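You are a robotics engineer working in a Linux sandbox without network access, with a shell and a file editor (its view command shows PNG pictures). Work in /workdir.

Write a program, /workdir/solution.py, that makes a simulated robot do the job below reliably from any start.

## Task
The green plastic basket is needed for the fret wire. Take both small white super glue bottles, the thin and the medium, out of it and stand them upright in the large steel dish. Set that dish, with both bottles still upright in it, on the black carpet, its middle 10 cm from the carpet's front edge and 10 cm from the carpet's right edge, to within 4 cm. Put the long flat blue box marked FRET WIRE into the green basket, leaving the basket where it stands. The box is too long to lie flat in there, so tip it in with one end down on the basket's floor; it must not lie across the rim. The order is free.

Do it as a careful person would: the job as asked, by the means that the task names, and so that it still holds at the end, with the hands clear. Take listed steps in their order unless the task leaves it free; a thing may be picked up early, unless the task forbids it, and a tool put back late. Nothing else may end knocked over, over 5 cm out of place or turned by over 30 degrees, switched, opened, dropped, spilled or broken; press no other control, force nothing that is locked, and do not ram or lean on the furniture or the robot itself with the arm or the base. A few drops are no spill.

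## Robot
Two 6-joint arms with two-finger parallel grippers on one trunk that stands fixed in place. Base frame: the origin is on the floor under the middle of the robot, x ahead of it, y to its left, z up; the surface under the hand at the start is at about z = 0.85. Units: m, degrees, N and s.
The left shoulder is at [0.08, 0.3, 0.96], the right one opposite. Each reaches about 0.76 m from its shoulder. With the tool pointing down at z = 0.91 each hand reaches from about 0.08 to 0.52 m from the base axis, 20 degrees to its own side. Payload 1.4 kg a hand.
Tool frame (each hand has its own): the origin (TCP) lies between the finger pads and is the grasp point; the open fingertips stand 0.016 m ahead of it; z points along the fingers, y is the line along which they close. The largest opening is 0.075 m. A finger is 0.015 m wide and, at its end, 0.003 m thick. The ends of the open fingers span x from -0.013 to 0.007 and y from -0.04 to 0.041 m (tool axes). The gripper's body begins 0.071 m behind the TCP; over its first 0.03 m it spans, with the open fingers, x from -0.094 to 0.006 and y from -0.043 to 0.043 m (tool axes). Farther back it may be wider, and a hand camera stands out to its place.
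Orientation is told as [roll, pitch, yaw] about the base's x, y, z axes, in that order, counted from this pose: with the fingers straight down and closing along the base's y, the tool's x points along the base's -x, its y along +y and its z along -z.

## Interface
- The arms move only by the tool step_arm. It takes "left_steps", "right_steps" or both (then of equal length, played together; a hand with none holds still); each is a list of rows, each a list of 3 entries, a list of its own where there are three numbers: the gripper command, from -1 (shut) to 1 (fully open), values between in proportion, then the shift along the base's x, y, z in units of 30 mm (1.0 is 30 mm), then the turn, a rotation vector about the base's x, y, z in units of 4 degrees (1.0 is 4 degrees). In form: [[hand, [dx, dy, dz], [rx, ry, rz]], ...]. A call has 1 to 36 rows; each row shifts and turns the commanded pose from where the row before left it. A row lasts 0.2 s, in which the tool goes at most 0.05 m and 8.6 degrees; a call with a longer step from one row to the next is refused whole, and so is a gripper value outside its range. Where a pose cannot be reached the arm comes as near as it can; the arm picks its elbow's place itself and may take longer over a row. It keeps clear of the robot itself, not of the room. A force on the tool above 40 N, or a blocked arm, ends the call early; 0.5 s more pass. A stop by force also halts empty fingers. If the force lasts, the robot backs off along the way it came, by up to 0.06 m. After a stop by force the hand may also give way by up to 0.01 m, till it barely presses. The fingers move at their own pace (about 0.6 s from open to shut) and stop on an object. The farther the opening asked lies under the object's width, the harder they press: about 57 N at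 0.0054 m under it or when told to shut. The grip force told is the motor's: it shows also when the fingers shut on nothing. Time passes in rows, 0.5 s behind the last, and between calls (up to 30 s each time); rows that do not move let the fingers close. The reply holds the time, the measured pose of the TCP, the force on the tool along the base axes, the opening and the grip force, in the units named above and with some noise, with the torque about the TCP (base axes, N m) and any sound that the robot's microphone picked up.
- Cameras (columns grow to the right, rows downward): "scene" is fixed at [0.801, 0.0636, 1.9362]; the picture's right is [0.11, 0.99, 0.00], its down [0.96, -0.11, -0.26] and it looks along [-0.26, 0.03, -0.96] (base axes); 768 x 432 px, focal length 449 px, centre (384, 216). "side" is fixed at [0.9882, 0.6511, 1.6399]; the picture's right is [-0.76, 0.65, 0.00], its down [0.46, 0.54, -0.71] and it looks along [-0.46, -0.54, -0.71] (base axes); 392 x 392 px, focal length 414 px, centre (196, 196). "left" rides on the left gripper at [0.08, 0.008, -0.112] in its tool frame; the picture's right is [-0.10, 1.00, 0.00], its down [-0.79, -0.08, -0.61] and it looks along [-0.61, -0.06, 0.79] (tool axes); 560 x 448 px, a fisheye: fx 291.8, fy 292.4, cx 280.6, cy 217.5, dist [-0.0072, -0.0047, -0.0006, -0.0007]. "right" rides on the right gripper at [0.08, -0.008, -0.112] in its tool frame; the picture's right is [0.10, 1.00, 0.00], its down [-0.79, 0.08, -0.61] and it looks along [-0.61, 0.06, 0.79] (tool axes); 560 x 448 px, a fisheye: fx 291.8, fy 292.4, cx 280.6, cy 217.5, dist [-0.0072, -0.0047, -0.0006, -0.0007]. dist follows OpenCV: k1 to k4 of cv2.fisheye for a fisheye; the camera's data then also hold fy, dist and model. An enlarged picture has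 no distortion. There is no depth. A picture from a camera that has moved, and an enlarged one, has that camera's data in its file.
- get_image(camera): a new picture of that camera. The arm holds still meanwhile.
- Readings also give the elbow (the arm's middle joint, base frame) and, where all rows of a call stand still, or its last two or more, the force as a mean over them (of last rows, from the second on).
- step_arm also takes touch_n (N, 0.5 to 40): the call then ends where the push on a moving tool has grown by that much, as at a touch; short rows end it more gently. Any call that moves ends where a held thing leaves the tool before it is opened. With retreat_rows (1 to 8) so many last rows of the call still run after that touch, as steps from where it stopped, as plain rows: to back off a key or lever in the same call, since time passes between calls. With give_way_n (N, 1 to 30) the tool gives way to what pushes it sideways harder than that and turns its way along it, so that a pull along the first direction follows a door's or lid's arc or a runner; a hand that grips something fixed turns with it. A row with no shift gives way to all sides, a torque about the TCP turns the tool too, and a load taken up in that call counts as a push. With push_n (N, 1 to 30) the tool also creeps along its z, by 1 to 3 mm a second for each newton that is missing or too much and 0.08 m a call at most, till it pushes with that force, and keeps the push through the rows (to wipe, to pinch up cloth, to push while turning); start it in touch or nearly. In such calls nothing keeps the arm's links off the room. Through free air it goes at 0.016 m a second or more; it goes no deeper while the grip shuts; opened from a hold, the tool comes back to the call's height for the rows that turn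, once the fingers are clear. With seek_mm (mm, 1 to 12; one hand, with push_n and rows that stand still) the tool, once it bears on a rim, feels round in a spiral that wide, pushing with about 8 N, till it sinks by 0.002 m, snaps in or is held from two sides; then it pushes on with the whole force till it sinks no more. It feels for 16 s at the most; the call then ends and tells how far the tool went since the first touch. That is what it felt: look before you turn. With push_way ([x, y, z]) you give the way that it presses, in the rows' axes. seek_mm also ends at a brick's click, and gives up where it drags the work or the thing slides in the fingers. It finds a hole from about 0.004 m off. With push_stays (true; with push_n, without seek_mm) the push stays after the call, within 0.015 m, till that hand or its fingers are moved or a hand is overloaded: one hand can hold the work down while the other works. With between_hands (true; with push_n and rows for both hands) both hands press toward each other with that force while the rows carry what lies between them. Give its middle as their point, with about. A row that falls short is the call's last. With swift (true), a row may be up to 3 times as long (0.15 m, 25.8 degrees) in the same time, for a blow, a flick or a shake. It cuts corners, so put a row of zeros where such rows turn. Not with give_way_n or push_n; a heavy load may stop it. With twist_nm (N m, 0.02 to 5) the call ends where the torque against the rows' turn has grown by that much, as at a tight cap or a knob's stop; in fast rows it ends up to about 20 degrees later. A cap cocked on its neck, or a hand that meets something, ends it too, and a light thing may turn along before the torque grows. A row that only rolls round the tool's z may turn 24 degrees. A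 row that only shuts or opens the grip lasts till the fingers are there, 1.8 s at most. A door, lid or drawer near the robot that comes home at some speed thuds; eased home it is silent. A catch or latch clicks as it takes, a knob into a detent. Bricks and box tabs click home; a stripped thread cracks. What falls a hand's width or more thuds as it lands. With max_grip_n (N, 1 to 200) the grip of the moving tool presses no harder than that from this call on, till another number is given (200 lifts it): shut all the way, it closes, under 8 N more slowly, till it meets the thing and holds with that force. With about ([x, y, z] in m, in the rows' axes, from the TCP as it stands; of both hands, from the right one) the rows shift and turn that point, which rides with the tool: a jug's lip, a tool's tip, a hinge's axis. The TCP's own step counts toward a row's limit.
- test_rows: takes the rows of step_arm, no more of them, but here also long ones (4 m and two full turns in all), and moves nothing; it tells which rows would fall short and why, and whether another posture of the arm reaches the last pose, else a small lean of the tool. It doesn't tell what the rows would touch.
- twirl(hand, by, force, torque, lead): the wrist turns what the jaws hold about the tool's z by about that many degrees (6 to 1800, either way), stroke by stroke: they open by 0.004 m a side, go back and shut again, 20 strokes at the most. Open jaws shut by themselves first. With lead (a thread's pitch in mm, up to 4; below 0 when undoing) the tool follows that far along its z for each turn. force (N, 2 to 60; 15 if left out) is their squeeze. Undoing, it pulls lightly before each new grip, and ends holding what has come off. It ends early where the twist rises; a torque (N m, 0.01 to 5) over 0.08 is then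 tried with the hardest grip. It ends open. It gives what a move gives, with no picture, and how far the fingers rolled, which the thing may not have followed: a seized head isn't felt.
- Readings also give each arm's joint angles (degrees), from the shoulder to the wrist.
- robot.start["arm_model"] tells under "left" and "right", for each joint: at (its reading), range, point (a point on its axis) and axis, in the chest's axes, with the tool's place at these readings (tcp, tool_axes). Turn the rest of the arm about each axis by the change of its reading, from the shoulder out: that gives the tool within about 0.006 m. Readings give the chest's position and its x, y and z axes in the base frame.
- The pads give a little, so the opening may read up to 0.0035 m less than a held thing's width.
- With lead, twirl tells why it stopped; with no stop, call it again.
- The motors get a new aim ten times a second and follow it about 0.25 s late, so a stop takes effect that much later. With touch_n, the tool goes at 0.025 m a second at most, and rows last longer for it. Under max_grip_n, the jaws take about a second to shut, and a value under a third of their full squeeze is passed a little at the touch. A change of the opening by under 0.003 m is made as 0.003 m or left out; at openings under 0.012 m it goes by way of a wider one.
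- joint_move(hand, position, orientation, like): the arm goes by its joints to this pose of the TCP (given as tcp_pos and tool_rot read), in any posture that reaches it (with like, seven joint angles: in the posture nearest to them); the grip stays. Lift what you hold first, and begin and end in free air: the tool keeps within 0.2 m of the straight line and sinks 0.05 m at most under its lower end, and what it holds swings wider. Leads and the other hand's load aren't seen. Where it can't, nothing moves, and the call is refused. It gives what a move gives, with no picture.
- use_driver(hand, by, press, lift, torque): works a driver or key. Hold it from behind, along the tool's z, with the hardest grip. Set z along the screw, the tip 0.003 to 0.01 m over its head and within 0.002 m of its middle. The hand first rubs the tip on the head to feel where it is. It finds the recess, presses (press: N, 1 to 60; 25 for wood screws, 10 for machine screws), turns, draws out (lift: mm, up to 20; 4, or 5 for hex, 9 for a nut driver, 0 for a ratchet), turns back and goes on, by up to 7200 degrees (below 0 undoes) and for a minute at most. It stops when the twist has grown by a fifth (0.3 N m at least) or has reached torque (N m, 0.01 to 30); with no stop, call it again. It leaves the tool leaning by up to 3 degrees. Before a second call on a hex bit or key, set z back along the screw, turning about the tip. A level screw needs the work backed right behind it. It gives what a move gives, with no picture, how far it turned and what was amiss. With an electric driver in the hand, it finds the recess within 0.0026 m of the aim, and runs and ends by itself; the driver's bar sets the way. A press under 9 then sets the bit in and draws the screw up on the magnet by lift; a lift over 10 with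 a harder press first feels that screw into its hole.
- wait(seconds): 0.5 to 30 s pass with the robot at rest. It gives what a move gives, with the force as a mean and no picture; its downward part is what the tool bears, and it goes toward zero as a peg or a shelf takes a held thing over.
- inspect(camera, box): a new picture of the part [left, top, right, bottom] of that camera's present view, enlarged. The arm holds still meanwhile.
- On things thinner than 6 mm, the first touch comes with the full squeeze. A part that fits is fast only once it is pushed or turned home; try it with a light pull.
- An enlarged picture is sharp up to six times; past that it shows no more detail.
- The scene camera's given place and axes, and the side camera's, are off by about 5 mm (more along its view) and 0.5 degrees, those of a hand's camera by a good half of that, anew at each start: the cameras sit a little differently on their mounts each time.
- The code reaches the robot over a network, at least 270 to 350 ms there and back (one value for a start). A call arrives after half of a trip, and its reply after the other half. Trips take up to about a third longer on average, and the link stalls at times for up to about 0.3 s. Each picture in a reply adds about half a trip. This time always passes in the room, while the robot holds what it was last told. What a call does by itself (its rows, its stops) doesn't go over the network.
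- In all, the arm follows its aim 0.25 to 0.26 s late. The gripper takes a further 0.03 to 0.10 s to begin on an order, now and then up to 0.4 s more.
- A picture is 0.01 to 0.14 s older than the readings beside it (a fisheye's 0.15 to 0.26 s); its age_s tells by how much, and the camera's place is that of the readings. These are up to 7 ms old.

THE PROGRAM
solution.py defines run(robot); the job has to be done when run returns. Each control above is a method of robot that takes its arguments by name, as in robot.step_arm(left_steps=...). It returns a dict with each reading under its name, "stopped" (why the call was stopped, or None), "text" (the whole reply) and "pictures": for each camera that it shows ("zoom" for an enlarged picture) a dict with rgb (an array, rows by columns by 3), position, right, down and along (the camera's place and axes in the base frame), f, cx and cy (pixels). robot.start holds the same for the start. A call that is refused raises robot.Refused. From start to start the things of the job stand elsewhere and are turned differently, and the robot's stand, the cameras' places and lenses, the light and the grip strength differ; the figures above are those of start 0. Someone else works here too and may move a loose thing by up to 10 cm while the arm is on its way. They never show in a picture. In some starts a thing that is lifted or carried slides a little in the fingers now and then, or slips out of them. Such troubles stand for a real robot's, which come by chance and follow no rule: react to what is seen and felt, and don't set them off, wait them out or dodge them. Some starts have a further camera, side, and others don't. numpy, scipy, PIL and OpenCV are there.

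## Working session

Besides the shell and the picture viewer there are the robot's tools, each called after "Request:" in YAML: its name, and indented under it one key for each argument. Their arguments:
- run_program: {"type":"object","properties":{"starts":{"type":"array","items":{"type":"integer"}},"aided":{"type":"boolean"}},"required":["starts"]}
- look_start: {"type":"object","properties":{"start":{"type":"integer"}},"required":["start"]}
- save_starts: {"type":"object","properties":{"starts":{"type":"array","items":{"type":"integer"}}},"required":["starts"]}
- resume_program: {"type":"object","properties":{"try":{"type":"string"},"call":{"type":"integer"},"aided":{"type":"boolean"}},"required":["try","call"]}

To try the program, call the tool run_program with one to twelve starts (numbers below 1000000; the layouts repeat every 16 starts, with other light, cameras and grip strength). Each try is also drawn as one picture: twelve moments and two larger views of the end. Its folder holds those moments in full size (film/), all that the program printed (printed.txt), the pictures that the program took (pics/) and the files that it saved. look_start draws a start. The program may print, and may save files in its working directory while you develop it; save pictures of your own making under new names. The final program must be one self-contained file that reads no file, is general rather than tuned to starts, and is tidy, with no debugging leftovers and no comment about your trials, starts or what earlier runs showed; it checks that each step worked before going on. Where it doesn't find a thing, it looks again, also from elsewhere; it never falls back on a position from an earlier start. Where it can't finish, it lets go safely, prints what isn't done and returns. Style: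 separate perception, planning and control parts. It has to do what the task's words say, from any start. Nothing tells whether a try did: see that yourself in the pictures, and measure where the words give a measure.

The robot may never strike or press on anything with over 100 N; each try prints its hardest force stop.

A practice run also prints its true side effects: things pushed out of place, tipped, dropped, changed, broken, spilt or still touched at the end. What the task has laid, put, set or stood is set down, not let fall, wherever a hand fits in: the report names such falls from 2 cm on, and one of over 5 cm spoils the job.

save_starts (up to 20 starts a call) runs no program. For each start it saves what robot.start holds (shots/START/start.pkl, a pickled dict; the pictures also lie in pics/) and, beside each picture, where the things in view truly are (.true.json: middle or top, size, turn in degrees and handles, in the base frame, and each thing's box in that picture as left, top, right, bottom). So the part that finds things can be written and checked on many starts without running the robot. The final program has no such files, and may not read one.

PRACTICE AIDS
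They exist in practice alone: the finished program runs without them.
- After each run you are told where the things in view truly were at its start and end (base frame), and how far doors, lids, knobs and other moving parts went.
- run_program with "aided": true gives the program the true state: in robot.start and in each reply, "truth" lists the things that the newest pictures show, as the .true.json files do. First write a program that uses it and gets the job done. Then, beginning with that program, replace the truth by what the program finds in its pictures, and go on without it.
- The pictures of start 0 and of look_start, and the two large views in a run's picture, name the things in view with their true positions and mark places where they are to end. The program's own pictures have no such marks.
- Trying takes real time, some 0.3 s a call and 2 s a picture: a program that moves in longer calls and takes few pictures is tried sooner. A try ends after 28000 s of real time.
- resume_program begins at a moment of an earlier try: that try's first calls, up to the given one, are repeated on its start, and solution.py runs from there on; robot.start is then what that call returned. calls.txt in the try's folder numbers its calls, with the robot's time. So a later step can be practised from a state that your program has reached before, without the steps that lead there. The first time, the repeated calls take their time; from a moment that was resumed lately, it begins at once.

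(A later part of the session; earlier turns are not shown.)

```bash
cd /workdir && cat dev/parts/b2_finding.py
```

```text
# ---- finding things on the bench -----------------------------------------------------

MAP_STEP = 0.004
BENCH_MAP = vec(*np.meshgrid(np.arange(0.24, 0.9, MAP_STEP), np.arange(-0.64, 0.76, MAP_STEP), indexing="ij"), BENCH_Z)
SURE, LIKELY = 0.75, 0.6


@dataclass
class Find:
    thing: object = None
    score: float = -np.inf
    quality: float = 0.0


def best_find(finds):
    return max(finds, key=lambda find: find.score, default=Find())


def colour_map(view, colour, height=0.0):
    """A colour class laid out over the bench, as if it all lay at this height."""
    return view.sample(view.colour(colour) * view.free, view.project(BENCH_MAP + height * UP))


def peaks(heights, places, count):
    """The places of a map's highest peaks."""
    tops = (heights == ndimage.maximum_filter(heights, 13)) & (heights > 0)
    return places[tops][np.argsort(-heights[tops])[:count]]


def patches(view, colour, height, size, count):
    """The places where patches of a colour, of about this size, stand out the most."""
    share = colour_map(view, colour, height)
    near, wide = (ndimage.gaussian_filter(share, width / MAP_STEP) for width in (size / 3, size))
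    return peaks(near - wide - 0.03, BENCH_MAP, count)


def around(place, reach, step, yaws=(0.0,), tips=(0.0,)):
    """Rows of x, y, yaw and tipping angle that cover the ground round a place."""
    offsets = np.arange(-reach, reach + step / 2, step)
    return np.column_stack(grid(place[X] + offsets, place[Y] + offsets, yaws, tips))


def resting(kind, values, floor):
    """A thing that stands at x, y and yaw and is then tipped up about its -x edge."""
    x, y, yaw, tip = np.moveaxis(values, -1, 0)
    half = Pose([kind.LENGTH / 2, 0, 0])
    edge = Pose(vec(x, y), turn(Z, yaw)) @ half.inverse()
    return kind(edge.shifted(vec(0, 0, floor(edge.pos))) @ Pose(rot=turn(Y, -tip)) @ half)


def locate(view, kind, starts, floor, vessels=(), blur=0.002, tipping=False):
    """Fit a thing that rests on the floor, from many starts; unless tipping, each keeps its slope."""
    if not len(starts):
        return Find()
    fit = Fit(lambda values: [(view, resting(kind, values, floor), view.camera, vessels)],
              [0.01, 0.01, 0.15, 0.15 if tipping else 1e-6])
    values, score = fit.best(starts, blur, 10 if tipping else 4)
    return Find(resting(kind, values, floor), score, fit.traces(values)[0].quality(0.001 + 0.008 * kind.LENGTH))


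def possible(kind, starts, room, propped):
    """The starts at which a thing would not reach into another and, if so asked, lean on one."""
    if len(starts) > 4000:
        return np.vstack([possible(kind, part, room, propped) for part in np.array_split(starts, 2)])
    poses = resting(kind, starts, room.floor).pose
    gap = room.clearance(poses.shifted(0.002 * UP), kind.BALLS, ground=False)
    if propped:
        raised = kind.BALLS[:, X if kind is Box else Z] > (-0.04 if kind is Box else 0.025)
        gap = np.where(room.clearance(poses, kind.BALLS[raised], ground=False) < 0.007, gap, -1)
    return starts[gap > -0.004]


def find_carpet(view):
    def corner(values):
        x, y, yaw = np.moveaxis(values, -1, 0)
        return Carpet(Pose(vec(x, y, BENCH_Z + CARPET_THICKNESS), turn(Z, yaw)))

    fit = Fit(lambda values: [(view, corner(values), view.camera, ())], [0.02, 0.02, 0.1])
    starts = grid(np.arange(0.36, 0.85, 0.014), np.arange(-0.55, 0.55, 0.014), np.arange(-24, 25, 6) * DEG)
    values, score = fit.best(np.column_stack(starts), 0.008)
    return Find(corner(values), score, fit.traces(values)[0].quality(0.003))


def basket_spots(view):
    return patches(view, "green", 0.04, 0.14, 2)


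def dish_spots(view):
    places = BENCH_MAP[::2, ::2]
    scores = [Trace(view, Dish(Pose(row)), view.camera).score(0.004) for row in places]
    return peaks(np.array(scores), places, 3)


def box_spots(view):
    return patches(view, "blue", 0.02, 0.12, 2)


def bottle_spots(view, room):
    places = patches(view, "pale", 0.014, 0.04, 30)
    for thing in room.things:
        places = places[thing.distance(places + 0.014 * UP) > 0.012]
    return places[:6]


def find_basket(view, room, place):
    return locate(view, Basket, around(place, 0.04, 0.005, np.arange(0, 180, 6) * DEG), room.carpet.ground, blur=0.003)


def find_dish(view, room, place):
    return locate(view, Dish, around(place, 0.018, 0.003), room.carpet.ground)


def find_box(view, room, place):
    """The box lies flat, slopes up on something or lies across a rim.

    Nothing hides it on a rim, so that pose scores high and must be borne out along its whole outline, too.
    """
    headings = np.arange(0, 360, 5) * DEG
    starts = around(place, 0.056, 0.004, headings[:36])
    flat = locate(view, Box, possible(Box, starts, room, False), room.floor, room.vessels, 0.003)
    if not any(length(thing.xy - place[:2]) < 0.17 for thing in room.things):
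        return flat
    starts = around(place, 0.084, 0.006, headings[::2], np.arange(12, 56, 6) * DEG)
    sloped = locate(view, Box, possible(Box, starts, room, True), room.floor, room.vessels, 0.003, tipping=True)
    finds = [best_find([flat, sloped])]
    for vessel in room.vessels:
        if length(vessel.xy - place[:2]) < 0.09:
            top = vessel.pose.pos[Z] + vessel.HEIGHT
            finds.append(locate(view, Box, around(vessel.xy, 0.048, 0.004, headings[:36]), lambda _: top, blur=0.003))
    return max(finds, key=lambda find: find.score + find.quality)


def find_standing_bottle(view, room, place):
    return locate(view, Bottle, possible(Bottle, around(place, 0.06, 0.003), room, False), room.floor, room.vessels)


def find_bottle(view, room, place):
    """A bottle stands, lies or leans on something."""
    headings = np.arange(0, 360, 10) * DEG
    lying = possible(Bottle, around(place, 0.09, 0.006, headings, [90 * DEG]), room, False)
    leaning = possible(Bottle, around(place, 0.078, 0.006, headings, np.arange(20, 85, 8) * DEG), room, True)
    return best_find([find_standing_bottle(view, room, place),
                      locate(view, Bottle, lying, room.floor, room.vessels, 0.003),
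                      locate(view, Bottle, leaning, room.floor, room.vessels, 0.003, tipping=True)])


def bare_places(view, carpet, dish):
    """Places where there is room for the dish, wholly on the bench or wholly on the carpet."""
    depth = carpet.depth(BENCH_MAP)
    plain = np.where(depth > 0, colour_map(view, "dark"), colour_map(view, "wood"))
    plain = (ndimage.gaussian_filter(plain, 1.5) > 0.6) | (abs(depth) < 0.008)
    plain |= length(BENCH_MAP[..., :2] - dish.xy) < Dish.RIM_RADIUS + 0.018
    free = ndimage.distance_transform_edt(np.pad(plain, 1))[1:-1, 1:-1] * MAP_STEP
    usable = ((free > Dish.RIM_RADIUS + 0.014) & (abs(depth) > Dish.FOOT_RADIUS + 0.008))[::6, ::6]
    places = BENCH_MAP[::6, ::6][usable]
    return vec(places[:, X], places[:, Y], carpet.ground(places))


# ---- the hand's own camera -----------------------------------------------------------

SEARCH_SPREADS = np.array([[0.007, 0.007, 0.005, 0.04, 0.04, 0.04], [0.018, 0.018, 0.01, 0.06, 0.06, 0.06]])


def ball_hull(shape):
    """Points whose hull holds a shape of balls."""
    return np.vstack([shape[:, :3] + np.outer(shape[:, 3], way) for way in np.vstack([np.eye(3), -np.eye(3)])])


def scatter(spread, count):
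    return np.random.default_rng(0).normal(size=(count, len(spread))) * spread


def measure_hand(view, reading, expected, spread, things, vessels):
    """The tool's true pose, from where its camera sees things whose places are known.

    Returns that pose and how clearly the first of the things shows.
    """
    mount = reading.inverse() @ view.camera

    def arrange(values):
        camera = expected.nudged(values) @ mount
        return [(view, thing, camera, [vessel for vessel in vessels if vessel is not thing]) for thing in things]

    fit = Fit(arrange, spread, np.zeros(6))
    values, _ = fit.best(scatter(spread, 4000), 0.004, 6)
    return expected.nudged(values), fit.traces(values)[0].quality()


def measure_grip(view, reading, kind, grip):
    """The tool's pose on a held thing, which may have slid or swung between the pads."""
    def held(values):
        return Pose(values[..., :3], turn(Y, values[..., 3])) @ grip.inverse()

    spread = np.array([0.01, 0.002, 0.006, 0.2])
    fit = Fit(lambda values: [(view, kind(reading @ held(values)), view.camera, ())], spread, np.zeros(4))
    values, _ = fit.best(scatter(spread, 2000), 0.002)
    return held(values).inverse(), fit.traces(values)[0].quality()


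class Eyes:
    """Takes pictures and finds the things in them."""

    SEARCHES = ((Basket, basket_spots, find_basket), (Dish, dish_spots, find_dish), (Box, box_spots, find_box))

    def __init__(self, robot):
        self.robot = robot
        self.balances = {name: View(picture).bench_balance() for name, picture in robot.start["pictures"].items()}

    def overview(self, camera):
        return View(self.robot.get_image(camera=camera)["pictures"][camera], self.balances[camera])

    def hand_view(self, side, reading, opening, load=None):
        """The hand camera's view, without the hand itself and the balls of its load."""
        view, fingers = self.overview(side), Hand.fingers(opening)
        hidden = [ball_hull(fingers[fingers[:, Y] < 0]), ball_hull(fingers[fingers[:, Y] > 0]), Hand.BODY_CORNERS]
        for points in hidden + ([] if load is None else [ball_hull(load)]):
            view.hide(reading.place(points), 5)
        return view

    def close_up(self, camera, overview, place):
        """An enlarged view of the ground round a place."""
        centre, half = overview.project(place + 0.03 * UP), 0.125 * overview.scale(place)
        height, width = overview.free.shape
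        corners = np.array([centre.real, centre.imag]) + [[-half], [half]]
        box = np.clip(corners, 0, [width, height]).astype(int)
        if "dist" in overview.picture or np.diff(box, axis=0).min() < 20:
            return overview
        return View(self.robot.inspect(camera=camera, box=box.ravel().tolist())["pictures"]["zoom"], overview.balance)

    def confirms(self, thing):
        """Whether a fixed camera sees enough of a thing, partly hidden as it may be, at its place."""
        for camera in [name for name in ("scene", "side") if name in self.balances]:
            view = self.close_up(camera, self.overview(camera), thing.pose.pos)
            starts = around(thing.pose.pos, 0.006 if camera == "scene" else 0.018, 0.003, [thing.pose.yaw])
            found = locate(view, type(thing), starts, lambda _: thing.pose.pos[Z])
            if found.quality > 0.4:
                return True
        return False

    def search(self, camera, overview, room):
        """The room with those of its missing things added that this camera shows."""
        if room.carpet is None:
            found = find_carpet(overview)
            if found.quality < LIKELY:
                return room
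            room = Room(found.thing, [])
        views = {}
        for kind, spots, find in self.SEARCHES:
            for place in spots(overview) if room.one(kind) is None else ():
                view = self.close_up(camera, overview, place)
                found = find(view, room, place)
                if found.quality > (0.5 if kind is Basket else LIKELY):
                    near = [thing for thing in room.all(Box, Bottle) if length(thing.xy - found.thing.xy) < 0.18]
                    room, views[found.thing] = room.without(*near).plus(found.thing), view
                    break

        def add_bottles(room, view, place, find, least):
            while len(room.all(Bottle)) < 2:
                found = find(view, room, place)
                if found.quality < least:
                    break
                room = room.plus(found.thing)
            return room

        for find, least in ((find_standing_bottle, SURE), (find_bottle, LIKELY)):
            for vessel in room.vessels:
                if len(room.all(Bottle)) < 2:
                    views[vessel] = views.get(vessel) or self.close_up(camera, overview, vessel.pose.pos)
                    room = add_bottles(room, views[vessel], vessel.pose.pos, find, least)
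        for place in bottle_spots(overview, room):
            if len(room.all(Bottle)) < 2:
                room = add_bottles(room, self.close_up(camera, overview, place), place, find_bottle, LIKELY)
        return room
```

```bash
cd /workdir && cat dev/t20.py; timeout 550 python3 dev/t20.py '028*' 3
```

```text
# box hypotheses in surveys where the box is truly tipped in
exec(open('/workdir/dev/lab.py').read())
ims=[]
_locate=locate
for name,L in each(sys.argv[1]):
    idx=[i for i,e in enumerate(L) if e['tag']=='room']
    done=0
    for a,b in zip([-1]+idx,idx):
        E=[e for e in L[a+1:b] if e['tag']=='survey']
        sc=[e for e in E if e['camera']=='scene']
        if not sc or not sc[0]['truth']: continue
        T=from_truth(sc[0]['truth'])
        if 'box' not in T or (T['box'].tilt<10 and T['box'].centre[2]<.88) or done>=int(sys.argv[2]): continue
        done+=1
        th=things_of(L[b]); carpet=[t for t in th if isinstance(t,Carpet)][0]; room=Room(carpet,[t for t in th if isinstance(t,(Basket,Dish))])
        eyes=Eyes.__new__(Eyes); eyes.robot=Replay(None,pic(sc[0]),[pic(e) for e in E if e['camera']=='zoom']); eyes.balances=L[-1]['balances']
        ov=eyes.overview('scene'); place=box_spots(ov)[0]; view=eyes.close_up('scene',ov,place)
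        got=[]
        def locate(*a,**k): got.append(_locate(*a,**k)); return got[-1]
        f=find_box(view,room,place); bas=room.one(Basket)
        off=T['basket'].centre-centre_of(bas)
        print(name,'tilt',T['box'].tilt,'WRONG' if f.thing.tipped_into(bas)!=(T['box'].tilt>10) else 'ok',' | '.join('-' if not g.thing else 's%.3f q%.2f t%.0f %s'%(g.score,g.quality,np.degrees(np.arccos(min(1,g.thing.pose.rot[2,2]))),((centre_of(g.thing)+off-T['box'].centre)*1000).round().astype(int)) for g in got),flush=True)
        if len(sys.argv)>3:
            ims+= [view.picture['rgb']]+[paint(view.picture['rgb'].copy(),Trace(view,g.thing,view.camera,room.vessels if k<2 else ())) for k,g in enumerate(got) if g.thing and k]
if ims: cv2.imwrite('/workdir/pics/v.png',np.hstack([cv2.resize(i,(520,520)) for i in ims[:3]])[...,::-1])
028_start100 tilt 0 ok s0.122 q0.74 t0 [  7 -22 -70] | s0.113 q0.81 t20 [ -4 -13 -43] | s0.279 q0.93 t0 [0 0 0]
028_start100 tilt 0 ok s0.114 q0.72 t0 [  7 -22 -70] | s0.111 q0.78 t25 [ -5 -11 -37] | s0.278 q0.94 t0 [0 0 0]
028_start100 tilt 0 ok s0.118 q0.74 t0 [  7 -22 -70] | s0.112 q0.78 t25 [ -5 -11 -36] | s0.277 q0.94 t0 [0 0 0]
028_start107 tilt 0 ok s0.084 q0.79 t0 [  3  22 -70] | s0.097 q0.80 t26 [  7  10 -36] | s0.293 q0.95 t0 [0 0 0]
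028_start107 tilt 0 ok s0.082 q0.83 t0 [  3  22 -70] | s0.099 q0.78 t27 [  7  10 -35] | s0.296 q0.95 t0 [0 0 0]
028_start107 tilt 0 ok s0.075 q0.82 t0 [  3  22 -70] | s0.099 q0.81 t21 [  5  12 -42] | s0.294 q0.95 t0 [0 0 0]
028_start109 tilt 0 ok s0.091 q0.55 t0 [ -2 -24 -70] | s0.118 q0.81 t33 [ -5  11 -24] | s0.210 q0.97 t0 [-1  0  0]
028_start109 tilt 34 WRONG s-0.004 q0.34 t0 [ -12  -51 -136] | s0.032 q0.56 t41 [ -8 -67 -86]
028_start137 tilt 0 ok s0.058 q0.51 t0 [  0 -33 -70] | s0.117 q0.79 t37 [  4 -46 -23] | s0.191 q0.97 t0 [0 0 0]
028_start137 tilt 0 ok s0.061 q0.51 t0 [  0 -33 -70] | s0.118 q0.79 t37 [  3 -46 -23] | s0.195 q0.95 t0 [0 0 0]
028_start137 tilt 0 ok s0.064 q0.51 t0 [  0 -33 -70] | s0.118 q0.79 t37 [  3 -46 -23] | s0.191 q0.95 t0 [0 0 0]
028_start5 tilt 0 ok s0.052 q0.93 t0 [ -6   6 -70] | s0.149 q0.78 t34 [ -3   7 -22] | s0.306 q0.94 t0 [0 1 0]
028_start5 tilt 0 ok s0.047 q0.94 t0 [ -6   6 -70] | s0.147 q0.79 t34 [ -3   7 -23] | s0.304 q0.93 t0 [0 1 0]
028_start5 tilt 0 ok s0.047 q0.94 t0 [ -6   6 -70] | s0.148 q0.79 t34 [ -3   7 -22] | s0.306 q0.92 t0 [0 1 0]
028_start97 tilt 0 ok s0.119 q0.89 t0 [ -2 -33 -70] | s0.121 q0.84 t17 [ -7 -22 -46] | s0.322 q0.97 t0 [-1 -1  0]
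028_start97 tilt 0 ok s0.119 q0.89 t0 [ -2 -33 -70] | s0.122 q0.84 t18 [ -7 -21 -46] | s0.321 q0.97 t0 [-1 -1  0]
028_start97 tilt 0 ok s0.118 q0.89 t0 [ -2 -33 -70] | s0.120 q0.84 t18 [ -7 -22 -46] | s0.321 q0.97 t0 [-1 -1  0]
```

```bash
cd /workdir && cat dev/parts/c_planning.py
```

```text
# ======================================================================================
# Planning: kinematics, clearance, grasps and paths
# ======================================================================================

BOTTLE_OPENING, DISH_OPENING, BOX_OPENING, BOX_RELEASE_OPENING = 0.043, 0.036, 0.075, 0.06
DISH_FLARE = 20 * DEG
DISH_CARRY_HEIGHT = 0.022
EMPTY_CAUTION, FILLED_CAUTION = 0.7, 2.5


class Kinematics:
    """Closed-form kinematics of one arm, measured off the robot's arm model.

    The six angles are heading, shoulder, elbow bend, wrist pitch, wrist yaw and roll.
    """

    LEAST_BEND, STEADY_BEND = 12 * DEG, 26 * DEG

    def __init__(self, model, chest):
        moving = [i for i, (low, high) in enumerate(model["range"]) if high > low]
        at, ranges = np.radians(model["at"])[moving], np.radians(model["range"])[moving]
        point, axis = np.array(model["point"])[moving] + chest, np.array(model["axis"])[moving]
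        tool = Pose(np.array(model["tcp"]) + chest, np.array(model["tool_axes"]).T)
        wrist = point[5] + axis[5] * ((point[4] - point[5]) @ axis[5])
        self.base = np.array([point[0, X], point[0, Y], point[1, Z]])
        self.offset, self.upper = length(point[1] - self.base), length(point[2] - point[1])
        self.fore, self.neck = length(point[3] - point[2]), length(wrist - point[3])
        self.wrist, self.zero = tool.rot.T @ (wrist - tool.pos), np.zeros(6)
        self.shunned = []
        back = -tool.rot[:, Z]
        sense = np.sign([axis[0, Z], 1, 1, 1, axis[4] @ np.cross(axis[3], back), axis[5] @ back])
        self.limits = np.sort(self.joints(tool)[:, None] + sense[:, None] * (ranges - at[:, None]))
        self.limits[2, 0] = self.LEAST_BEND

    def adjusted(self, errors):
        """The same arm with twelve errors: a shift of its base, one of its tool and an offset in each joint."""
        other = copy(self)
        other.base, other.wrist, other.zero = self.base + errors[:3], self.wrist - errors[3:6], errors[6:]
        return other

    def joints(self, tool):
        """Joint angles for tool poses; a pose out of reach gets a negative elbow bend."""
        wrist = tool.pos + tool.rot @ self.wrist - self.base
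        heading = np.arctan2(wrist[..., Y], wrist[..., X])
        rot = turn(Z, -heading) @ tool.rot @ TOOL_DOWN
        pitch = np.arctan2(rot[..., X, Z], rot[..., Z, Z])
        yaw = np.arcsin(np.clip(-rot[..., Y, Z], -1, 1))
        roll = np.arctan2(rot[..., Y, X], rot[..., Y, Y])
        out = length(wrist[..., :2]) - self.offset + self.neck * np.sin(pitch)
        up = wrist[..., Z] + self.neck * np.cos(pitch)
        cosine = (out**2 + up**2 - self.upper**2 - self.fore**2) / (2 * self.upper * self.fore)
        bend = np.arccos(np.clip(cosine, -1, 1)) - np.maximum(cosine - 1, 0)
        shoulder = np.arctan2(out, up) - np.arctan2(self.fore * np.sin(bend), self.upper + self.fore * np.cos(bend))
        return np.stack([heading, shoulder, bend, np.pi + pitch - shoulder - bend, yaw, roll], -1) - self.zero

    def steadied(self, joints):
        """The same with the wrist drawn in if the arm is nearly straight, as its readings are then unsteady."""
        return joints + np.maximum(self.STEADY_BEND - joints[..., 2:3], 0) * [0, -0.5, 1, -0.5, 0, 0]

    def nearest(self, tool):
        """Steady joint angles within their ranges; at a limit the orientation gives way before the place does."""
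        for _ in range(6):
            joints = np.clip(self.steadied(self.joints(tool)), *(self.limits + [DEG, -DEG]).T)
            tool = Pose(tool.pos, self.tool(joints).rot)
        return joints

    def tool(self, joints):
        heading, shoulder, bend, nod, yaw, roll = np.moveaxis(joints + self.zero, -1, 0)
        pitch = shoulder + bend + nod - np.pi
        out = self.upper * np.sin(shoulder) + self.fore * np.sin(shoulder + bend) - self.neck * np.sin(pitch)
        up = self.upper * np.cos(shoulder) + self.fore * np.cos(shoulder + bend) - self.neck * np.cos(pitch)
        rot = turn(Z, heading) @ turn(Y, pitch) @ turn(X, yaw) @ turn(Z, roll) @ TOOL_DOWN
        wrist = vec((out + self.offset) * np.cos(heading), (out + self.offset) * np.sin(heading), up)
        return Pose(self.base + wrist - rot @ self.wrist, rot)

    def spare(self, joints):
        """The angle by which the tightest joint stays inside its range."""
        return np.minimum(joints - self.limits[:, 0], self.limits[:, 1] - joints).min(-1)

    def reach(self, *tools):
        """The least spare angle over several poses, or several arrays of poses."""
        return np.min(np.broadcast_arrays(*[self.spare(self.joints(tool)) for tool in tools]), 0)

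    def disliked(self, tool):
        """A penalty for poses near those at which this arm has failed before."""
        apart = [length(self.joints(tool) - joints) for joints in self.shunned]
        return 2 * sum(shortfall(angle, 40 * DEG) for angle in apart)

    def lift(self, joints, height):
        """A path that lifts the tool straight up as far as it reaches, and then by the shoulder."""
        tool = self.tool(joints)
        straight = self.joints(line(tool, tool.shifted(height * UP)))
        beyond = (self.spare(straight) < DEG) | (straight[:, 2] < self.STEADY_BEND)
        straight = straight[:max(1, np.argmax(np.append(beyond, True)))]
        missing = tool.pos[Z] + height - self.tool(straight[-1]).pos[Z]
        swung = self.steadied(straight[-1]) - [0, missing / length(tool.pos - self.base), 0, 0, 0, 0]
        return np.concatenate([straight, joint_line(straight[-1], swung)[1:]])

    @property
    def parked(self):
        """Joint angles that swing the arm aside, out of the scene camera's way."""
        return np.radians([np.sign(self.base[Y]) * 80, 5, 85, 65, 0, 0])


def in_hand(thing, grip):
    """The balls of a held thing in the tool frame; grip is the tool's pose on the thing."""
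    return balls(grip.inverse().place(thing.BALLS[:, :3]), thing.BALLS[:, 3])


def shortfall(value, ample):
    """A rating that is 0 where a value is ample and falls, ever faster, to -1 where it is nil."""
    return -np.maximum(1 - value / ample, 0) ** 2


def reach_merit(spare):
    return np.where(spare > 3 * DEG, 2 * shortfall(spare, 18 * DEG), -np.inf)


def rate(kin, room, shape, *tools, ground=True):
    """Merit of arrays of tool poses that belong together; minus infinity if one is impossible."""
    rating = reach_merit(kin.reach(*tools)) + kin.disliked(tools[0])
    able = np.isfinite(rating)
    if able.any():
        gap = np.min([room.clearance(tool[able], shape, ground) for tool in tools], 0)
        rating[able] += np.where(gap > -0.007, 5 * shortfall(gap, 0.015) + 2000 * np.minimum(gap, 0), -np.inf)
    return rating


def joint_line(*stops):
    """Closely spaced joint angles along straight lines through the given ones."""
    parts = [stops[0][None]]
    for a, b in zip(stops, stops[1:]):
        parts.append(np.linspace(a, b, int(abs(b - a).max() / (1.5 * DEG)) + 2)[1:])
    return np.concatenate(parts)


def free_path(kin, room, shape, start, end):
    """The lowest joint path from start to end that stays well clear of everything, or None."""
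    ends = kin.tool(np.array([start, end]))
    end_gaps = room.clearance(ends, shape)
    heights = (0, 0.02, 0.04, 0.07, 0.11, 0.16)
    for ample, leeway in ((0.025, 0.003), (0.015, 0.006), (0.008, 0.012)):
        for first, last in sorted(zip(*grid(heights, heights)), key=sum):
            rise, fall = kin.lift(start, first), kin.lift(end, last)[::-1]
            path = np.concatenate([rise, joint_line(rise[-1], fall[0])[1:-1], fall])
            tools = kin.tool(path)
            from_ends = length((tools.pos[:, None] - ends.pos)[..., :2])
            needed = np.minimum(ample, (end_gaps - leeway + 0.2 * from_ends).min(-1))
            if (room.clearance(tools, shape) > needed).all():
                return path
    return None


@dataclass
class Transfer:
    """One arm takes a thing at start by a grip (the tool's pose on it) and sets it at goal."""

    side: str
    grip: Pose
    opening: float
    start: Pose
    goal: Pose
    merit: float
    route: Pose = None


def best_of(plans):
    return max((plan for plan in plans if plan and np.isfinite(plan.merit)), key=lambda plan: plan.merit, default=None)


def lift_height(room, thing):
    """How far a thing has to rise to clear the walls round it."""
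    foot = thing.pose.place(thing.BALLS[:, :3])[:, Z].min() - 0.003
    walls = [vessel.pose.pos[Z] + vessel.HEIGHT for vessel in room.vessels
             if vessel.encloses(thing.pose.place(thing.BALLS[:, :3])).any()]
    return max(walls + [foot + 0.02]) + 0.016 - foot


# ---- bottles -------------------------------------------------------------------------

SPOT_ANGLES = np.arange(0, 360, 20) * DEG
SPOTS = vec(0.029 * np.cos(SPOT_ANGLES), 0.029 * np.sin(SPOT_ANGLES), Dish.FLOOR)


def bottle_grip(height, heading, pitch):
    return Pose(height * UP, turn(Z, heading) @ turn(Y, -pitch) @ TOOL_DOWN)


def bottle_approach(tool):
    """Where the hand looks on its way to a bottle: well above the nozzle, then beside it."""
    return tool.backed(0.04).raised(0.07), tool.raised(0.04)


def bottle_descent(tool):
    """Where a held bottle waits above its place: well above the dish's rim, then just above it."""
    return tool.backed(0.03).shifted(0.055 * UP), tool.shifted(0.045 * UP)


def bottle_grips(arms, room, bottle):
    """For each arm and each way of holding a bottle, the best heading; as transfers without a goal."""
    if bottle.upright:
        holds = grid([0.048], [0.0], [BOTTLE_OPENING], np.arange(20, 56, 5) * DEG)
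    else:
        holds = grid([0.036, 0.05], [0.0, 0.006], [BOTTLE_OPENING, 0.037], np.arange(-100, 101, 10) * DEG)
    others, alone = room.without(bottle), Room(room.carpet, [Bottle(Pose())])
    plans = []
    for height, back, opening, pitch in zip(*holds):
        grips, shape = bottle_grip(height, np.arange(0, 360, 5) * DEG, pitch).backed(back), Hand.shape(opening)
        if alone.clearance(grips[0], shape, ground=False) < 0.003:
            continue
        tools = bottle.pose @ grips
        poses = tools, tools.raised(0.02), *bottle_approach(tools), tools.shifted(lift_height(room, bottle) * UP)
        liking = (-0.8 * abs(abs(pitch) - 30 * DEG) - 40 * back - 100 * (BOTTLE_OPENING - opening)
                  - 5 * bottle.upright * max(pitch - 45 * DEG, 0))
        for side, kin in arms.items():
            rating = rate(kin, others, shape, *poses) + liking
            plans.append(Transfer(side, grips[rating.argmax()], opening, bottle.pose, None, rating.max()))
    return sorted((plan for plan in plans if np.isfinite(plan.merit)), key=lambda plan: -plan.merit)


def filling_merits(arms, room, bottles, places):
    """How well the bottles can be taken, in the given order, and stood in a dish at each place."""
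    spots = Pose(places[:, None] + Dish.FLOOR * UP, turn(Z, np.arange(0, 360, 20) * DEG))
    total = np.zeros(len(places))
    for bottle in bottles:
        best, plans, room = np.full(len(places), -np.inf), bottle_grips(arms, room, bottle), room.without(bottle)
        for plan in plans:
            kin, tools = arms[plan.side], spots[best < plan.merit] @ plan.grip
            rating = np.minimum(rate(kin, room, Hand.BODY, tools), reach_merit(kin.reach(*bottle_descent(tools))))
            best[best < plan.merit] = np.maximum(best[best < plan.merit], plan.merit + rating.max(-1))
        total += best
    return total


def filling_merit(arms, room, bottles, places):
    """The same for the better order."""
    return np.max([filling_merits(arms, room, order, places) for order in permutations(bottles)], 0)


def bottle_goals(kin, room, dish, grip, opening):
    """Poses for standing a bottle in the dish, by spot (rows) and heading, and their merits."""
    goals = Pose((dish.pose.pos + SPOTS)[:, None], turn(Z, np.arange(0, 360, 15) * DEG))
    tools = goals @ grip
    rating = rate(kin, room, Hand.shape(opening), tools, *bottle_descent(tools), bottle_approach(tools)[0])
    gap = room.without(dish).clearance(goals[:, 0], Bottle.BALLS, ground=False)
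    return goals, rating + np.where(gap > 0.006, 3 * shortfall(gap, 0.03), -np.inf)[:, None]


def spot_merits(arms, room, dish, second_to_come):
    """How well a bottle on each spot leaves room for the hand that carries the dish, and for the second bottle."""
    merits = np.zeros(len(SPOTS))
    carry = plan_dish_to_goal(arms, room.without(*room.all(Bottle)), dish)
    if carry:
        tool = carry.start @ carry.grip
        way, shape = line(tool, *dish_approach(tool)[::-1]), Hand.shape(DISH_OPENING)
        for index, spot in enumerate(SPOTS):
            standing = Room(room.carpet, [Bottle(Pose(dish.pose.pos + spot))])
            merits[index] = 2 * shortfall(standing.clearance(way, shape, ground=False).min(), 0.028)
    if not second_to_come:
        return merits
    usual, ahead = bottle_grip(0.048, 0.0, 35 * DEG), []
    for spot in SPOTS:
        later = room.without(*room.all(Bottle)).plus(Bottle(Pose(dish.pose.pos + spot)))
        ahead.append(max((bottle_goals(kin, later, dish, usual, BOTTLE_OPENING)[1].max(-1) + merits).max()
                         for kin in arms.values()))
    return merits + np.maximum(ahead, -10)


def with_bottle_goal(arms, room, plan, dish, spots):
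    """The transfer with the best goal in the dish for its grip."""
    goals, rating = bottle_goals(arms[plan.side], room, dish, plan.grip, plan.opening)
    rating += spots[:, None]
    return replace(plan, goal=goals[np.unravel_index(rating.argmax(), rating.shape)], merit=plan.merit + rating.max())


def plan_bottle(arms, room, bottle, dish, spots):
    """The best way to stand a bottle in the dish."""
    best = None
    for plan in bottle_grips(arms, room, bottle):
        if best is None or plan.merit + spots.max() > best.merit:
            best = best_of([best, with_bottle_goal(arms, room.without(bottle), plan, dish, spots)])
    return best


def open_places(room, bare):
    """The bare places at which something of the dish's size would stay clear of the things."""
    return bare[room.clearance(Pose(bare), Dish.BALLS, ground=False) > 0.012]


def relay_goals(kin, room, plan, places):
    """Poses for laying a held bottle down, nozzle toward the arm, or standing it up, and their merits."""
    index, heading = grid(np.arange(len(places)), np.arange(0, 360, 30) * DEG)
    standing = Pose(places[index], turn(Z, heading))
    index, swerve = grid(np.arange(len(places)), np.arange(-120, 121, 20) * DEG)
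    inward, pointing = kin.base - places[index], plan.grip.rot[:, Z]
    bed = Pose(places[index] + Bottle.LENGTH / 2 * UP, turn(Z, np.arctan2(inward[:, Y], inward[:, X]) + swerve))
    lying = bed @ Pose([-0.045, 0, 0], turn(Y, np.pi / 2) @ turn(Z, -np.arctan2(pointing[Y], pointing[X])))
    again = bed @ Pose([0, 0, 0.005], turn(Y, 35 * DEG) @ TOOL_DOWN)
    regrip = rate(kin, room, Hand.shape(BOTTLE_OPENING), again, *bottle_approach(again), ground=False)
    for goals, later in ((standing, 0.0), (lying, regrip - 0.5 * abs(swerve) - 1)):
        tools = goals @ plan.grip
        rating = rate(kin, room, Hand.shape(plan.opening), tools, *bottle_descent(tools), *bottle_approach(tools))
        yield goals, rating + later - 4 * length(goals.pos - plan.start.pos)


def plan_bottle_relay(arms, room, bottle, dish, spots, bare):
    """Put a bottle on a bare place from which it can be stood in the dish; the merit counts that, too."""
    others = room.without(bottle)
    places = open_places(others, bare)
    plans = []
    for plan in bottle_grips(arms, room, bottle)[:10] if len(places) else ():
        for goals, rating in relay_goals(arms[plan.side], others, plan, places):
            plans.append(replace(plan, goal=goals[rating.argmax()], merit=plan.merit + rating.max()))
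    best, later = None, others.without(*(other for other in others.all(Bottle) if not other.stands_in(dish)))
    for plan in sorted(plans, key=lambda plan: -plan.merit)[:6]:
        if np.isfinite(plan.merit) and (best is None or plan.merit > best.merit + 4):
            relayed = Bottle(plan.goal)
            onward = plan_bottle(arms, later.plus(relayed), relayed, dish, np.zeros(len(SPOTS)))
            best = best_of([best, onward and replace(plan, merit=plan.merit + onward.merit + spots.max())])
    return best


def hindrance(arms, room, bottle, other):
    """How much harder another bottle makes it to take this one."""
    def ease(scene):
        return max((plan.merit for plan in bottle_grips(arms, scene, bottle)), default=-40)

    return ease(room.without(other)) - ease(room)


# ---- the dish ------------------------------------------------------------------------

DISH_TILTS = np.arange(0, 56, 5) * DEG
DISH_YAWS = np.arange(0, 360, 10) * DEG


def dish_grip(tilt, sense):
    """A pinch on the wall at the dish's +x side, tilted along the wall by tilt.

    The wall is met by the middle of the widening pads, so that the dish does not swing as they shut.
    """
    rot = turn(Y, DISH_FLARE) @ turn(Z, -sense * np.pi / 2) @ turn(Y, -tilt) @ TOOL_DOWN
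    tip = rot @ np.array([Hand.FRONT_EDGE, 0, Hand.TIP])
    z = Dish.FLOOR + 0.005 - tip[Z]
    middle = 0.0042 * (1 - tilt / (60 * DEG))
    return Pose([Dish.wall_radius(z), np.sign(rot[Y, X]) * middle, z], rot)


def dish_approach(tool):
    """Where the hand looks on its way to the dish's wall: well above the rim, then just above it."""
    return tool.backed(0.065).shifted(0.03 * UP), tool.backed(0.03).shifted(0.018 * UP)


def dish_stations(kin, room, grip, places):
    """Merit of gripping the dish at each place (rows), from each direction (columns)."""
    tools = Pose(places[:, None], turn(Z, DISH_YAWS)) @ grip
    return rate(kin, room, Hand.shape(DISH_OPENING), tools, *dish_approach(tools), tools.shifted(0.03 * UP))


def overflight(room, ways):
    """The risk of carrying the dish over other things, along each of several ways."""
    below, strides = vec(ways[..., X], ways[..., Y], BENCH_Z + 0.007), length(np.gradient(ways, axis=1))
    return sum((30 if isinstance(thing, Basket) else 10) * (thing.distance(below) < Dish.FOOT_RADIUS) * strides
               for thing in room.things).sum(-1) if room.things else np.zeros(len(ways))


def dish_route(kin, room, grip, start, end, caution):
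    """Poses along which the dish goes low from start to end, round what is in the way.

    Returns the route and its risk, or None. It is a risk to pass over other things or toward the
    bench's front edge; height and length count by caution.
    """
    shape = np.vstack([Hand.shape(Dish.WALL), in_hand(Dish, grip)])
    lowest = max(start.pos[Z], end.pos[Z]) + DISH_CARRY_HEIGHT
    a, b = vec(*start.pos[:2], lowest), vec(*end.pos[:2], lowest)
    share = np.linspace(0, 1, 31)[:, None]
    across, along = grid(np.arange(-0.4, 0.41, 0.04), [-0.4, 0, 0.4])
    bows = across[:, None] * np.cross(UP, b - a) / max(length(b - a), 1e-3) + along[:, None] * (b - a)
    places = a + share * (b - a) + 2 * share * (1 - share) * bows[:, None]
    routes = Pose(places, turn(Z, start.yaw + share[:, 0] * wrapped(end.yaw - start.yaw)))
    routes = routes[kin.reach(routes @ grip).min(-1) > 2 * DEG]
    if not len(routes.pos):
        return None
    tools = routes @ grip
    end_gaps = room.clearance(tools[0, [0, -1]], shape)
    needed = np.minimum(0.016, (end_gaps - 0.002 + 0.15 * length(routes.pos[..., None, :] - [a, b])).min(-1))
    rises = np.zeros(needed.shape)
    blocked = np.ones(needed.shape, bool)
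    for rise in (0.0, 0.007, 0.015, 0.025, 0.04, 0.06, 0.085, 0.12):
        rises[blocked] = rise
        blocked[blocked] = room.clearance(tools[blocked].shifted(rise * UP), shape) < needed[blocked]
    apart = length(routes.pos[:, :, None] - routes.pos[:, None])
    rises = np.maximum((rises[:, None] - 0.5 * np.maximum(apart - 0.02, 0)).max(-1), 0)
    risk = overflight(room, routes.pos) + caution * 0.8 * length(np.diff(routes.pos, axis=1)).sum(-1)
    routes = routes.shifted(rises[..., None] * UP)
    spare = kin.reach(routes @ grip).min(-1)
    frontward = min(a[X], b[X]) - routes.pos[..., X].min(-1)
    risk += caution * 25 * rises.max(-1) + 80 * frontward - 1.5 * shortfall(spare, 10 * DEG)
    risk[blocked.any(-1) | (spare < 2 * DEG)] = np.inf
    return (routes[risk.argmin()], risk.min()) if np.isfinite(risk.min()) else None


def dish_options(arms):
    """Every arm with every grip on the dish, and how much that grip is liked."""
    for side, kin in arms.items():
        for tilt, sense in zip(*grid(DISH_TILTS, (-1, 1))):
            yield side, kin, dish_grip(tilt, sense), -1.5 * abs(tilt - 15 * DEG)


def plan_dish(arms, room, dish, places, bonus, caution, tries=8):
    """The best way to carry the dish with what is in it to one of the places, each with its bonus."""
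    around, away = room.without(dish), room.without(*room.group(dish))
    swing = abs(wrapped(DISH_YAWS[:, None] - DISH_YAWS))
    plans = []
    for side, kin, grip, liking in dish_options(arms):
        at_end = dish_stations(kin, away, grip, places) + bonus[:, None]
        if np.isfinite(at_end).any():
            at_start = dish_stations(kin, around, grip, dish.pose.pos[None])[0]
            total = at_start[:, None, None] + at_end - 0.3 * swing[:, None] + liking
            first, place, last = np.unravel_index(total.argmax(), total.shape)
            start = Pose(dish.pose.pos, turn(Z, DISH_YAWS[first]))
            goal = Pose(places[place], turn(Z, DISH_YAWS[last]))
            plans.append(Transfer(side, grip, DISH_OPENING, start, goal, total.max()))
    best = None
    for plan in sorted(plans, key=lambda plan: -plan.merit)[:tries]:
        if np.isfinite(plan.merit) and (best is None or plan.merit > best.merit):
            found = dish_route(arms[plan.side], away, plan.grip, plan.start, plan.goal, caution)
            if found:
                best = best_of([best, replace(plan, route=found[0], merit=plan.merit - found[1])])
    return best


def goal_places(arms, carpet):
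    """The goal, and places a little short of it that are easier to reach, with a penalty each."""
    short = np.arange(0.005, 0.026, 0.005)
    places, penalties = [carpet.goal[None]], [[0.0]]
    for kin in arms.values():
        inward = vec(*(kin.base - carpet.goal)[:2])
        places.append(carpet.goal + short[:, None] * inward / length(inward))
        penalties.append(-(short / 0.016) ** 2)
    return np.vstack(places), np.concatenate(penalties)


def plan_dish_to_goal(arms, room, dish, tries=8):
    return plan_dish(arms, room, dish, *goal_places(arms, room.carpet), FILLED_CAUTION, tries)


def plan_dish_staging(arms, room, dish, bare, caution):
    """Carry the dish to one of the bare places from which it can be filled and taken to the goal.

    The merit counts the filling and the way on to the goal, too.
    """
    bottles, load = room.all(Bottle), room.group(dish)[1:]
    around, later = room.without(dish, *load), room.without(dish, *bottles)
    places = open_places(around, bare[length(bare - dish.pose.pos) > 0.05])
    comfort = (filling_merit(arms, around, [bottle for bottle in around.all(Bottle) if bottle.upright], places)
               + 3 * shortfall(around.clearance(Pose(places), Dish.BALLS, ground=False), 0.04))
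    if not all(bottle.upright for bottle in bottles):
        comfort -= 30 * np.maximum(np.min([length(places - kin.base) for kin in arms.values()], 0) - 0.48, 0)
    places, comfort = places[np.isfinite(comfort)], comfort[np.isfinite(comfort)]
    if not len(places):
        return None
    goals, penalties = goal_places(arms, room.carpet)
    onward, hither = np.full((2, len(places)), -np.inf)
    for _, kin, grip, liking in dish_options(arms):
        at_goal = (dish_stations(kin, later, grip, goals).max(-1) + penalties).max()
        at_start = dish_stations(kin, room.without(dish), grip, dish.pose.pos[None]).max()
        if np.isfinite(max(at_goal, at_start)):
            between = dish_stations(kin, later, grip, places).max(-1) + liking
            onward, hither = np.maximum(onward, between + at_goal), np.maximum(hither, between + at_start)
    promise = comfort + onward + hither - 1.5 * length(places - room.carpet.goal)
    for end in (dish.pose.pos, room.carpet.goal):
        promise -= 0.5 * overflight(later, np.linspace(places, end, 20, axis=1))
    plans = []
    while np.isfinite(promise).any() and len(plans) < 14:
        index = promise.argmax()
        promise[length(places - places[index]) < 0.045] = -np.inf
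        staged = Dish(Pose(places[index]))
        final = plan_dish_to_goal(arms, later.plus(staged), staged, tries=4)
        bonus = np.array([comfort[index] + final.merit]) if final else None
        plans.append(final and plan_dish(arms, room, dish, places[[index]], bonus, caution))
    return best_of(plans)


# ---- the box -------------------------------------------------------------------------

def box_grip(along, facing, lean):
    """A pinch across the box, whose -x end is the one that will go down."""
    rot = turn(Z, facing) @ turn(Y, -lean) @ TOOL_DOWN
    tips = np.array([[Hand.FRONT_EDGE, 0, Hand.TIP], [Hand.back_edge(0.0), 0, Hand.TIP]])
    return Pose(vec(along, 0, 0.002 - (rot[..., Z, :] @ tips.T).min(-1)), rot)


def box_approach(tool):
    return tool.backed(0.085), tool.backed(0.04)


def box_descent(tool):
    return tool.shifted(0.088 * UP)


def box_rest(basket, quarter):
    """The box with one end on the basket's floor and its underside just over the facing rim."""
    inner = (Basket.WIDTH if quarter % 2 else Basket.LENGTH) - 2 * Basket.WALL
    run = inner - 0.021
    slope = np.arctan2(Basket.HEIGHT - Basket.FLOOR, run) + 3 * DEG
    foot = Pose([inner / 2 - run, 0, Basket.FLOOR], turn(Y, -slope))
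    return basket.pose @ Pose(rot=turn(Z, quarter * np.pi / 2)) @ foot @ Pose([Box.LENGTH / 2, 0, 0])


def box_goals(kin, room, basket, grips):
    """Each way for the box to rest in the basket, with the merit of putting it so by each grip."""
    for quarter in range(4):
        goal = box_rest(basket, quarter)
        tools = goal @ grips
        rating = rate(kin, room, Hand.shape(BOX_RELEASE_OPENING), tools, *box_approach(tools), box_descent(tools))
        yield goal, rating - 0.5 * (quarter % 2)


def box_grips(arms, room, box):
    """For each arm, each end of the box and each opening, a transfer with an array of grips and their merits."""
    along, facing, lean = grid(np.arange(-0.015, 0.061, 0.015), [0, np.pi], np.arange(-75, 76, 5) * DEG)
    grips = box_grip(along, facing, lean)
    liking = -1.2 * abs(lean - 5 * DEG) - 8 * abs(along - 0.015) - 60 * np.maximum(abs(along - 0.015) - 0.015, 0)
    for flip, opening in zip(*grid([0, np.pi], [BOX_OPENING, BOX_RELEASE_OPENING])):
        start = box.pose @ Pose(rot=turn(Z, flip))
        tools = start @ grips
        gap = room.clearance(tools, Hand.BODY)
        comfort = liking - 100 * (BOX_OPENING - opening) + np.where(gap > 0.003, 3 * shortfall(gap, 0.015), -np.inf)
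        for side, kin in arms.items():
            rating = rate(kin, room.without(box), Hand.shape(opening), tools, *box_approach(tools),
                          tools.shifted(lift_height(room, box) * UP), ground=False)
            yield Transfer(side, grips, opening, start, None, rating + comfort)


def plan_box(arms, room, box, basket):
    """The best way to take the box and tip it into the basket."""
    plans = []
    for options in box_grips(arms, room, box):
        for goal, rating in box_goals(arms[options.side], room.without(box), basket, options.grip):
            total = options.merit + rating
            plans.append(replace(options, grip=options.grip[total.argmax()], goal=goal, merit=total.max()))
    return best_of(plans)


def plan_box_relay(arms, room, box, basket, bare):
    """Lay the box on a bare place from which it can be tipped into the basket; the merit counts that, too."""
    others = room.without(box)
    places = open_places(others, bare)
    index, heading = grid(np.arange(len(places)), np.arange(0, 360, 30) * DEG)
    goals = Pose(places[index], turn(Z, heading))
    plans = []
    for options in box_grips(arms, room, box) if len(places) else ():
        grip = options.grip[options.merit.argmax()]
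        tools = goals @ grip
        rating = rate(arms[options.side], others, Hand.shape(BOX_OPENING), tools, *box_approach(tools),
                      box_descent(tools), ground=False)
        rating += options.merit.max() - 6 * length(goals.pos - basket.pose.pos)
        rating[others.clearance(tools, Hand.BODY) < 0.003] = -np.inf
        for good in np.argsort(-rating)[:40:8]:
            plans.append(replace(options, grip=grip, goal=goals[good], merit=rating[good]))
    best = None
    for plan in sorted(plans, key=lambda plan: -plan.merit)[:20]:
        if np.isfinite(plan.merit) and (best is None or plan.merit > best.merit):
            relayed = Box(plan.goal)
            onward = plan_box(arms, others.plus(relayed), relayed, basket)
            best = best_of([best, onward and replace(plan, merit=plan.merit + onward.merit)])
    return best
```

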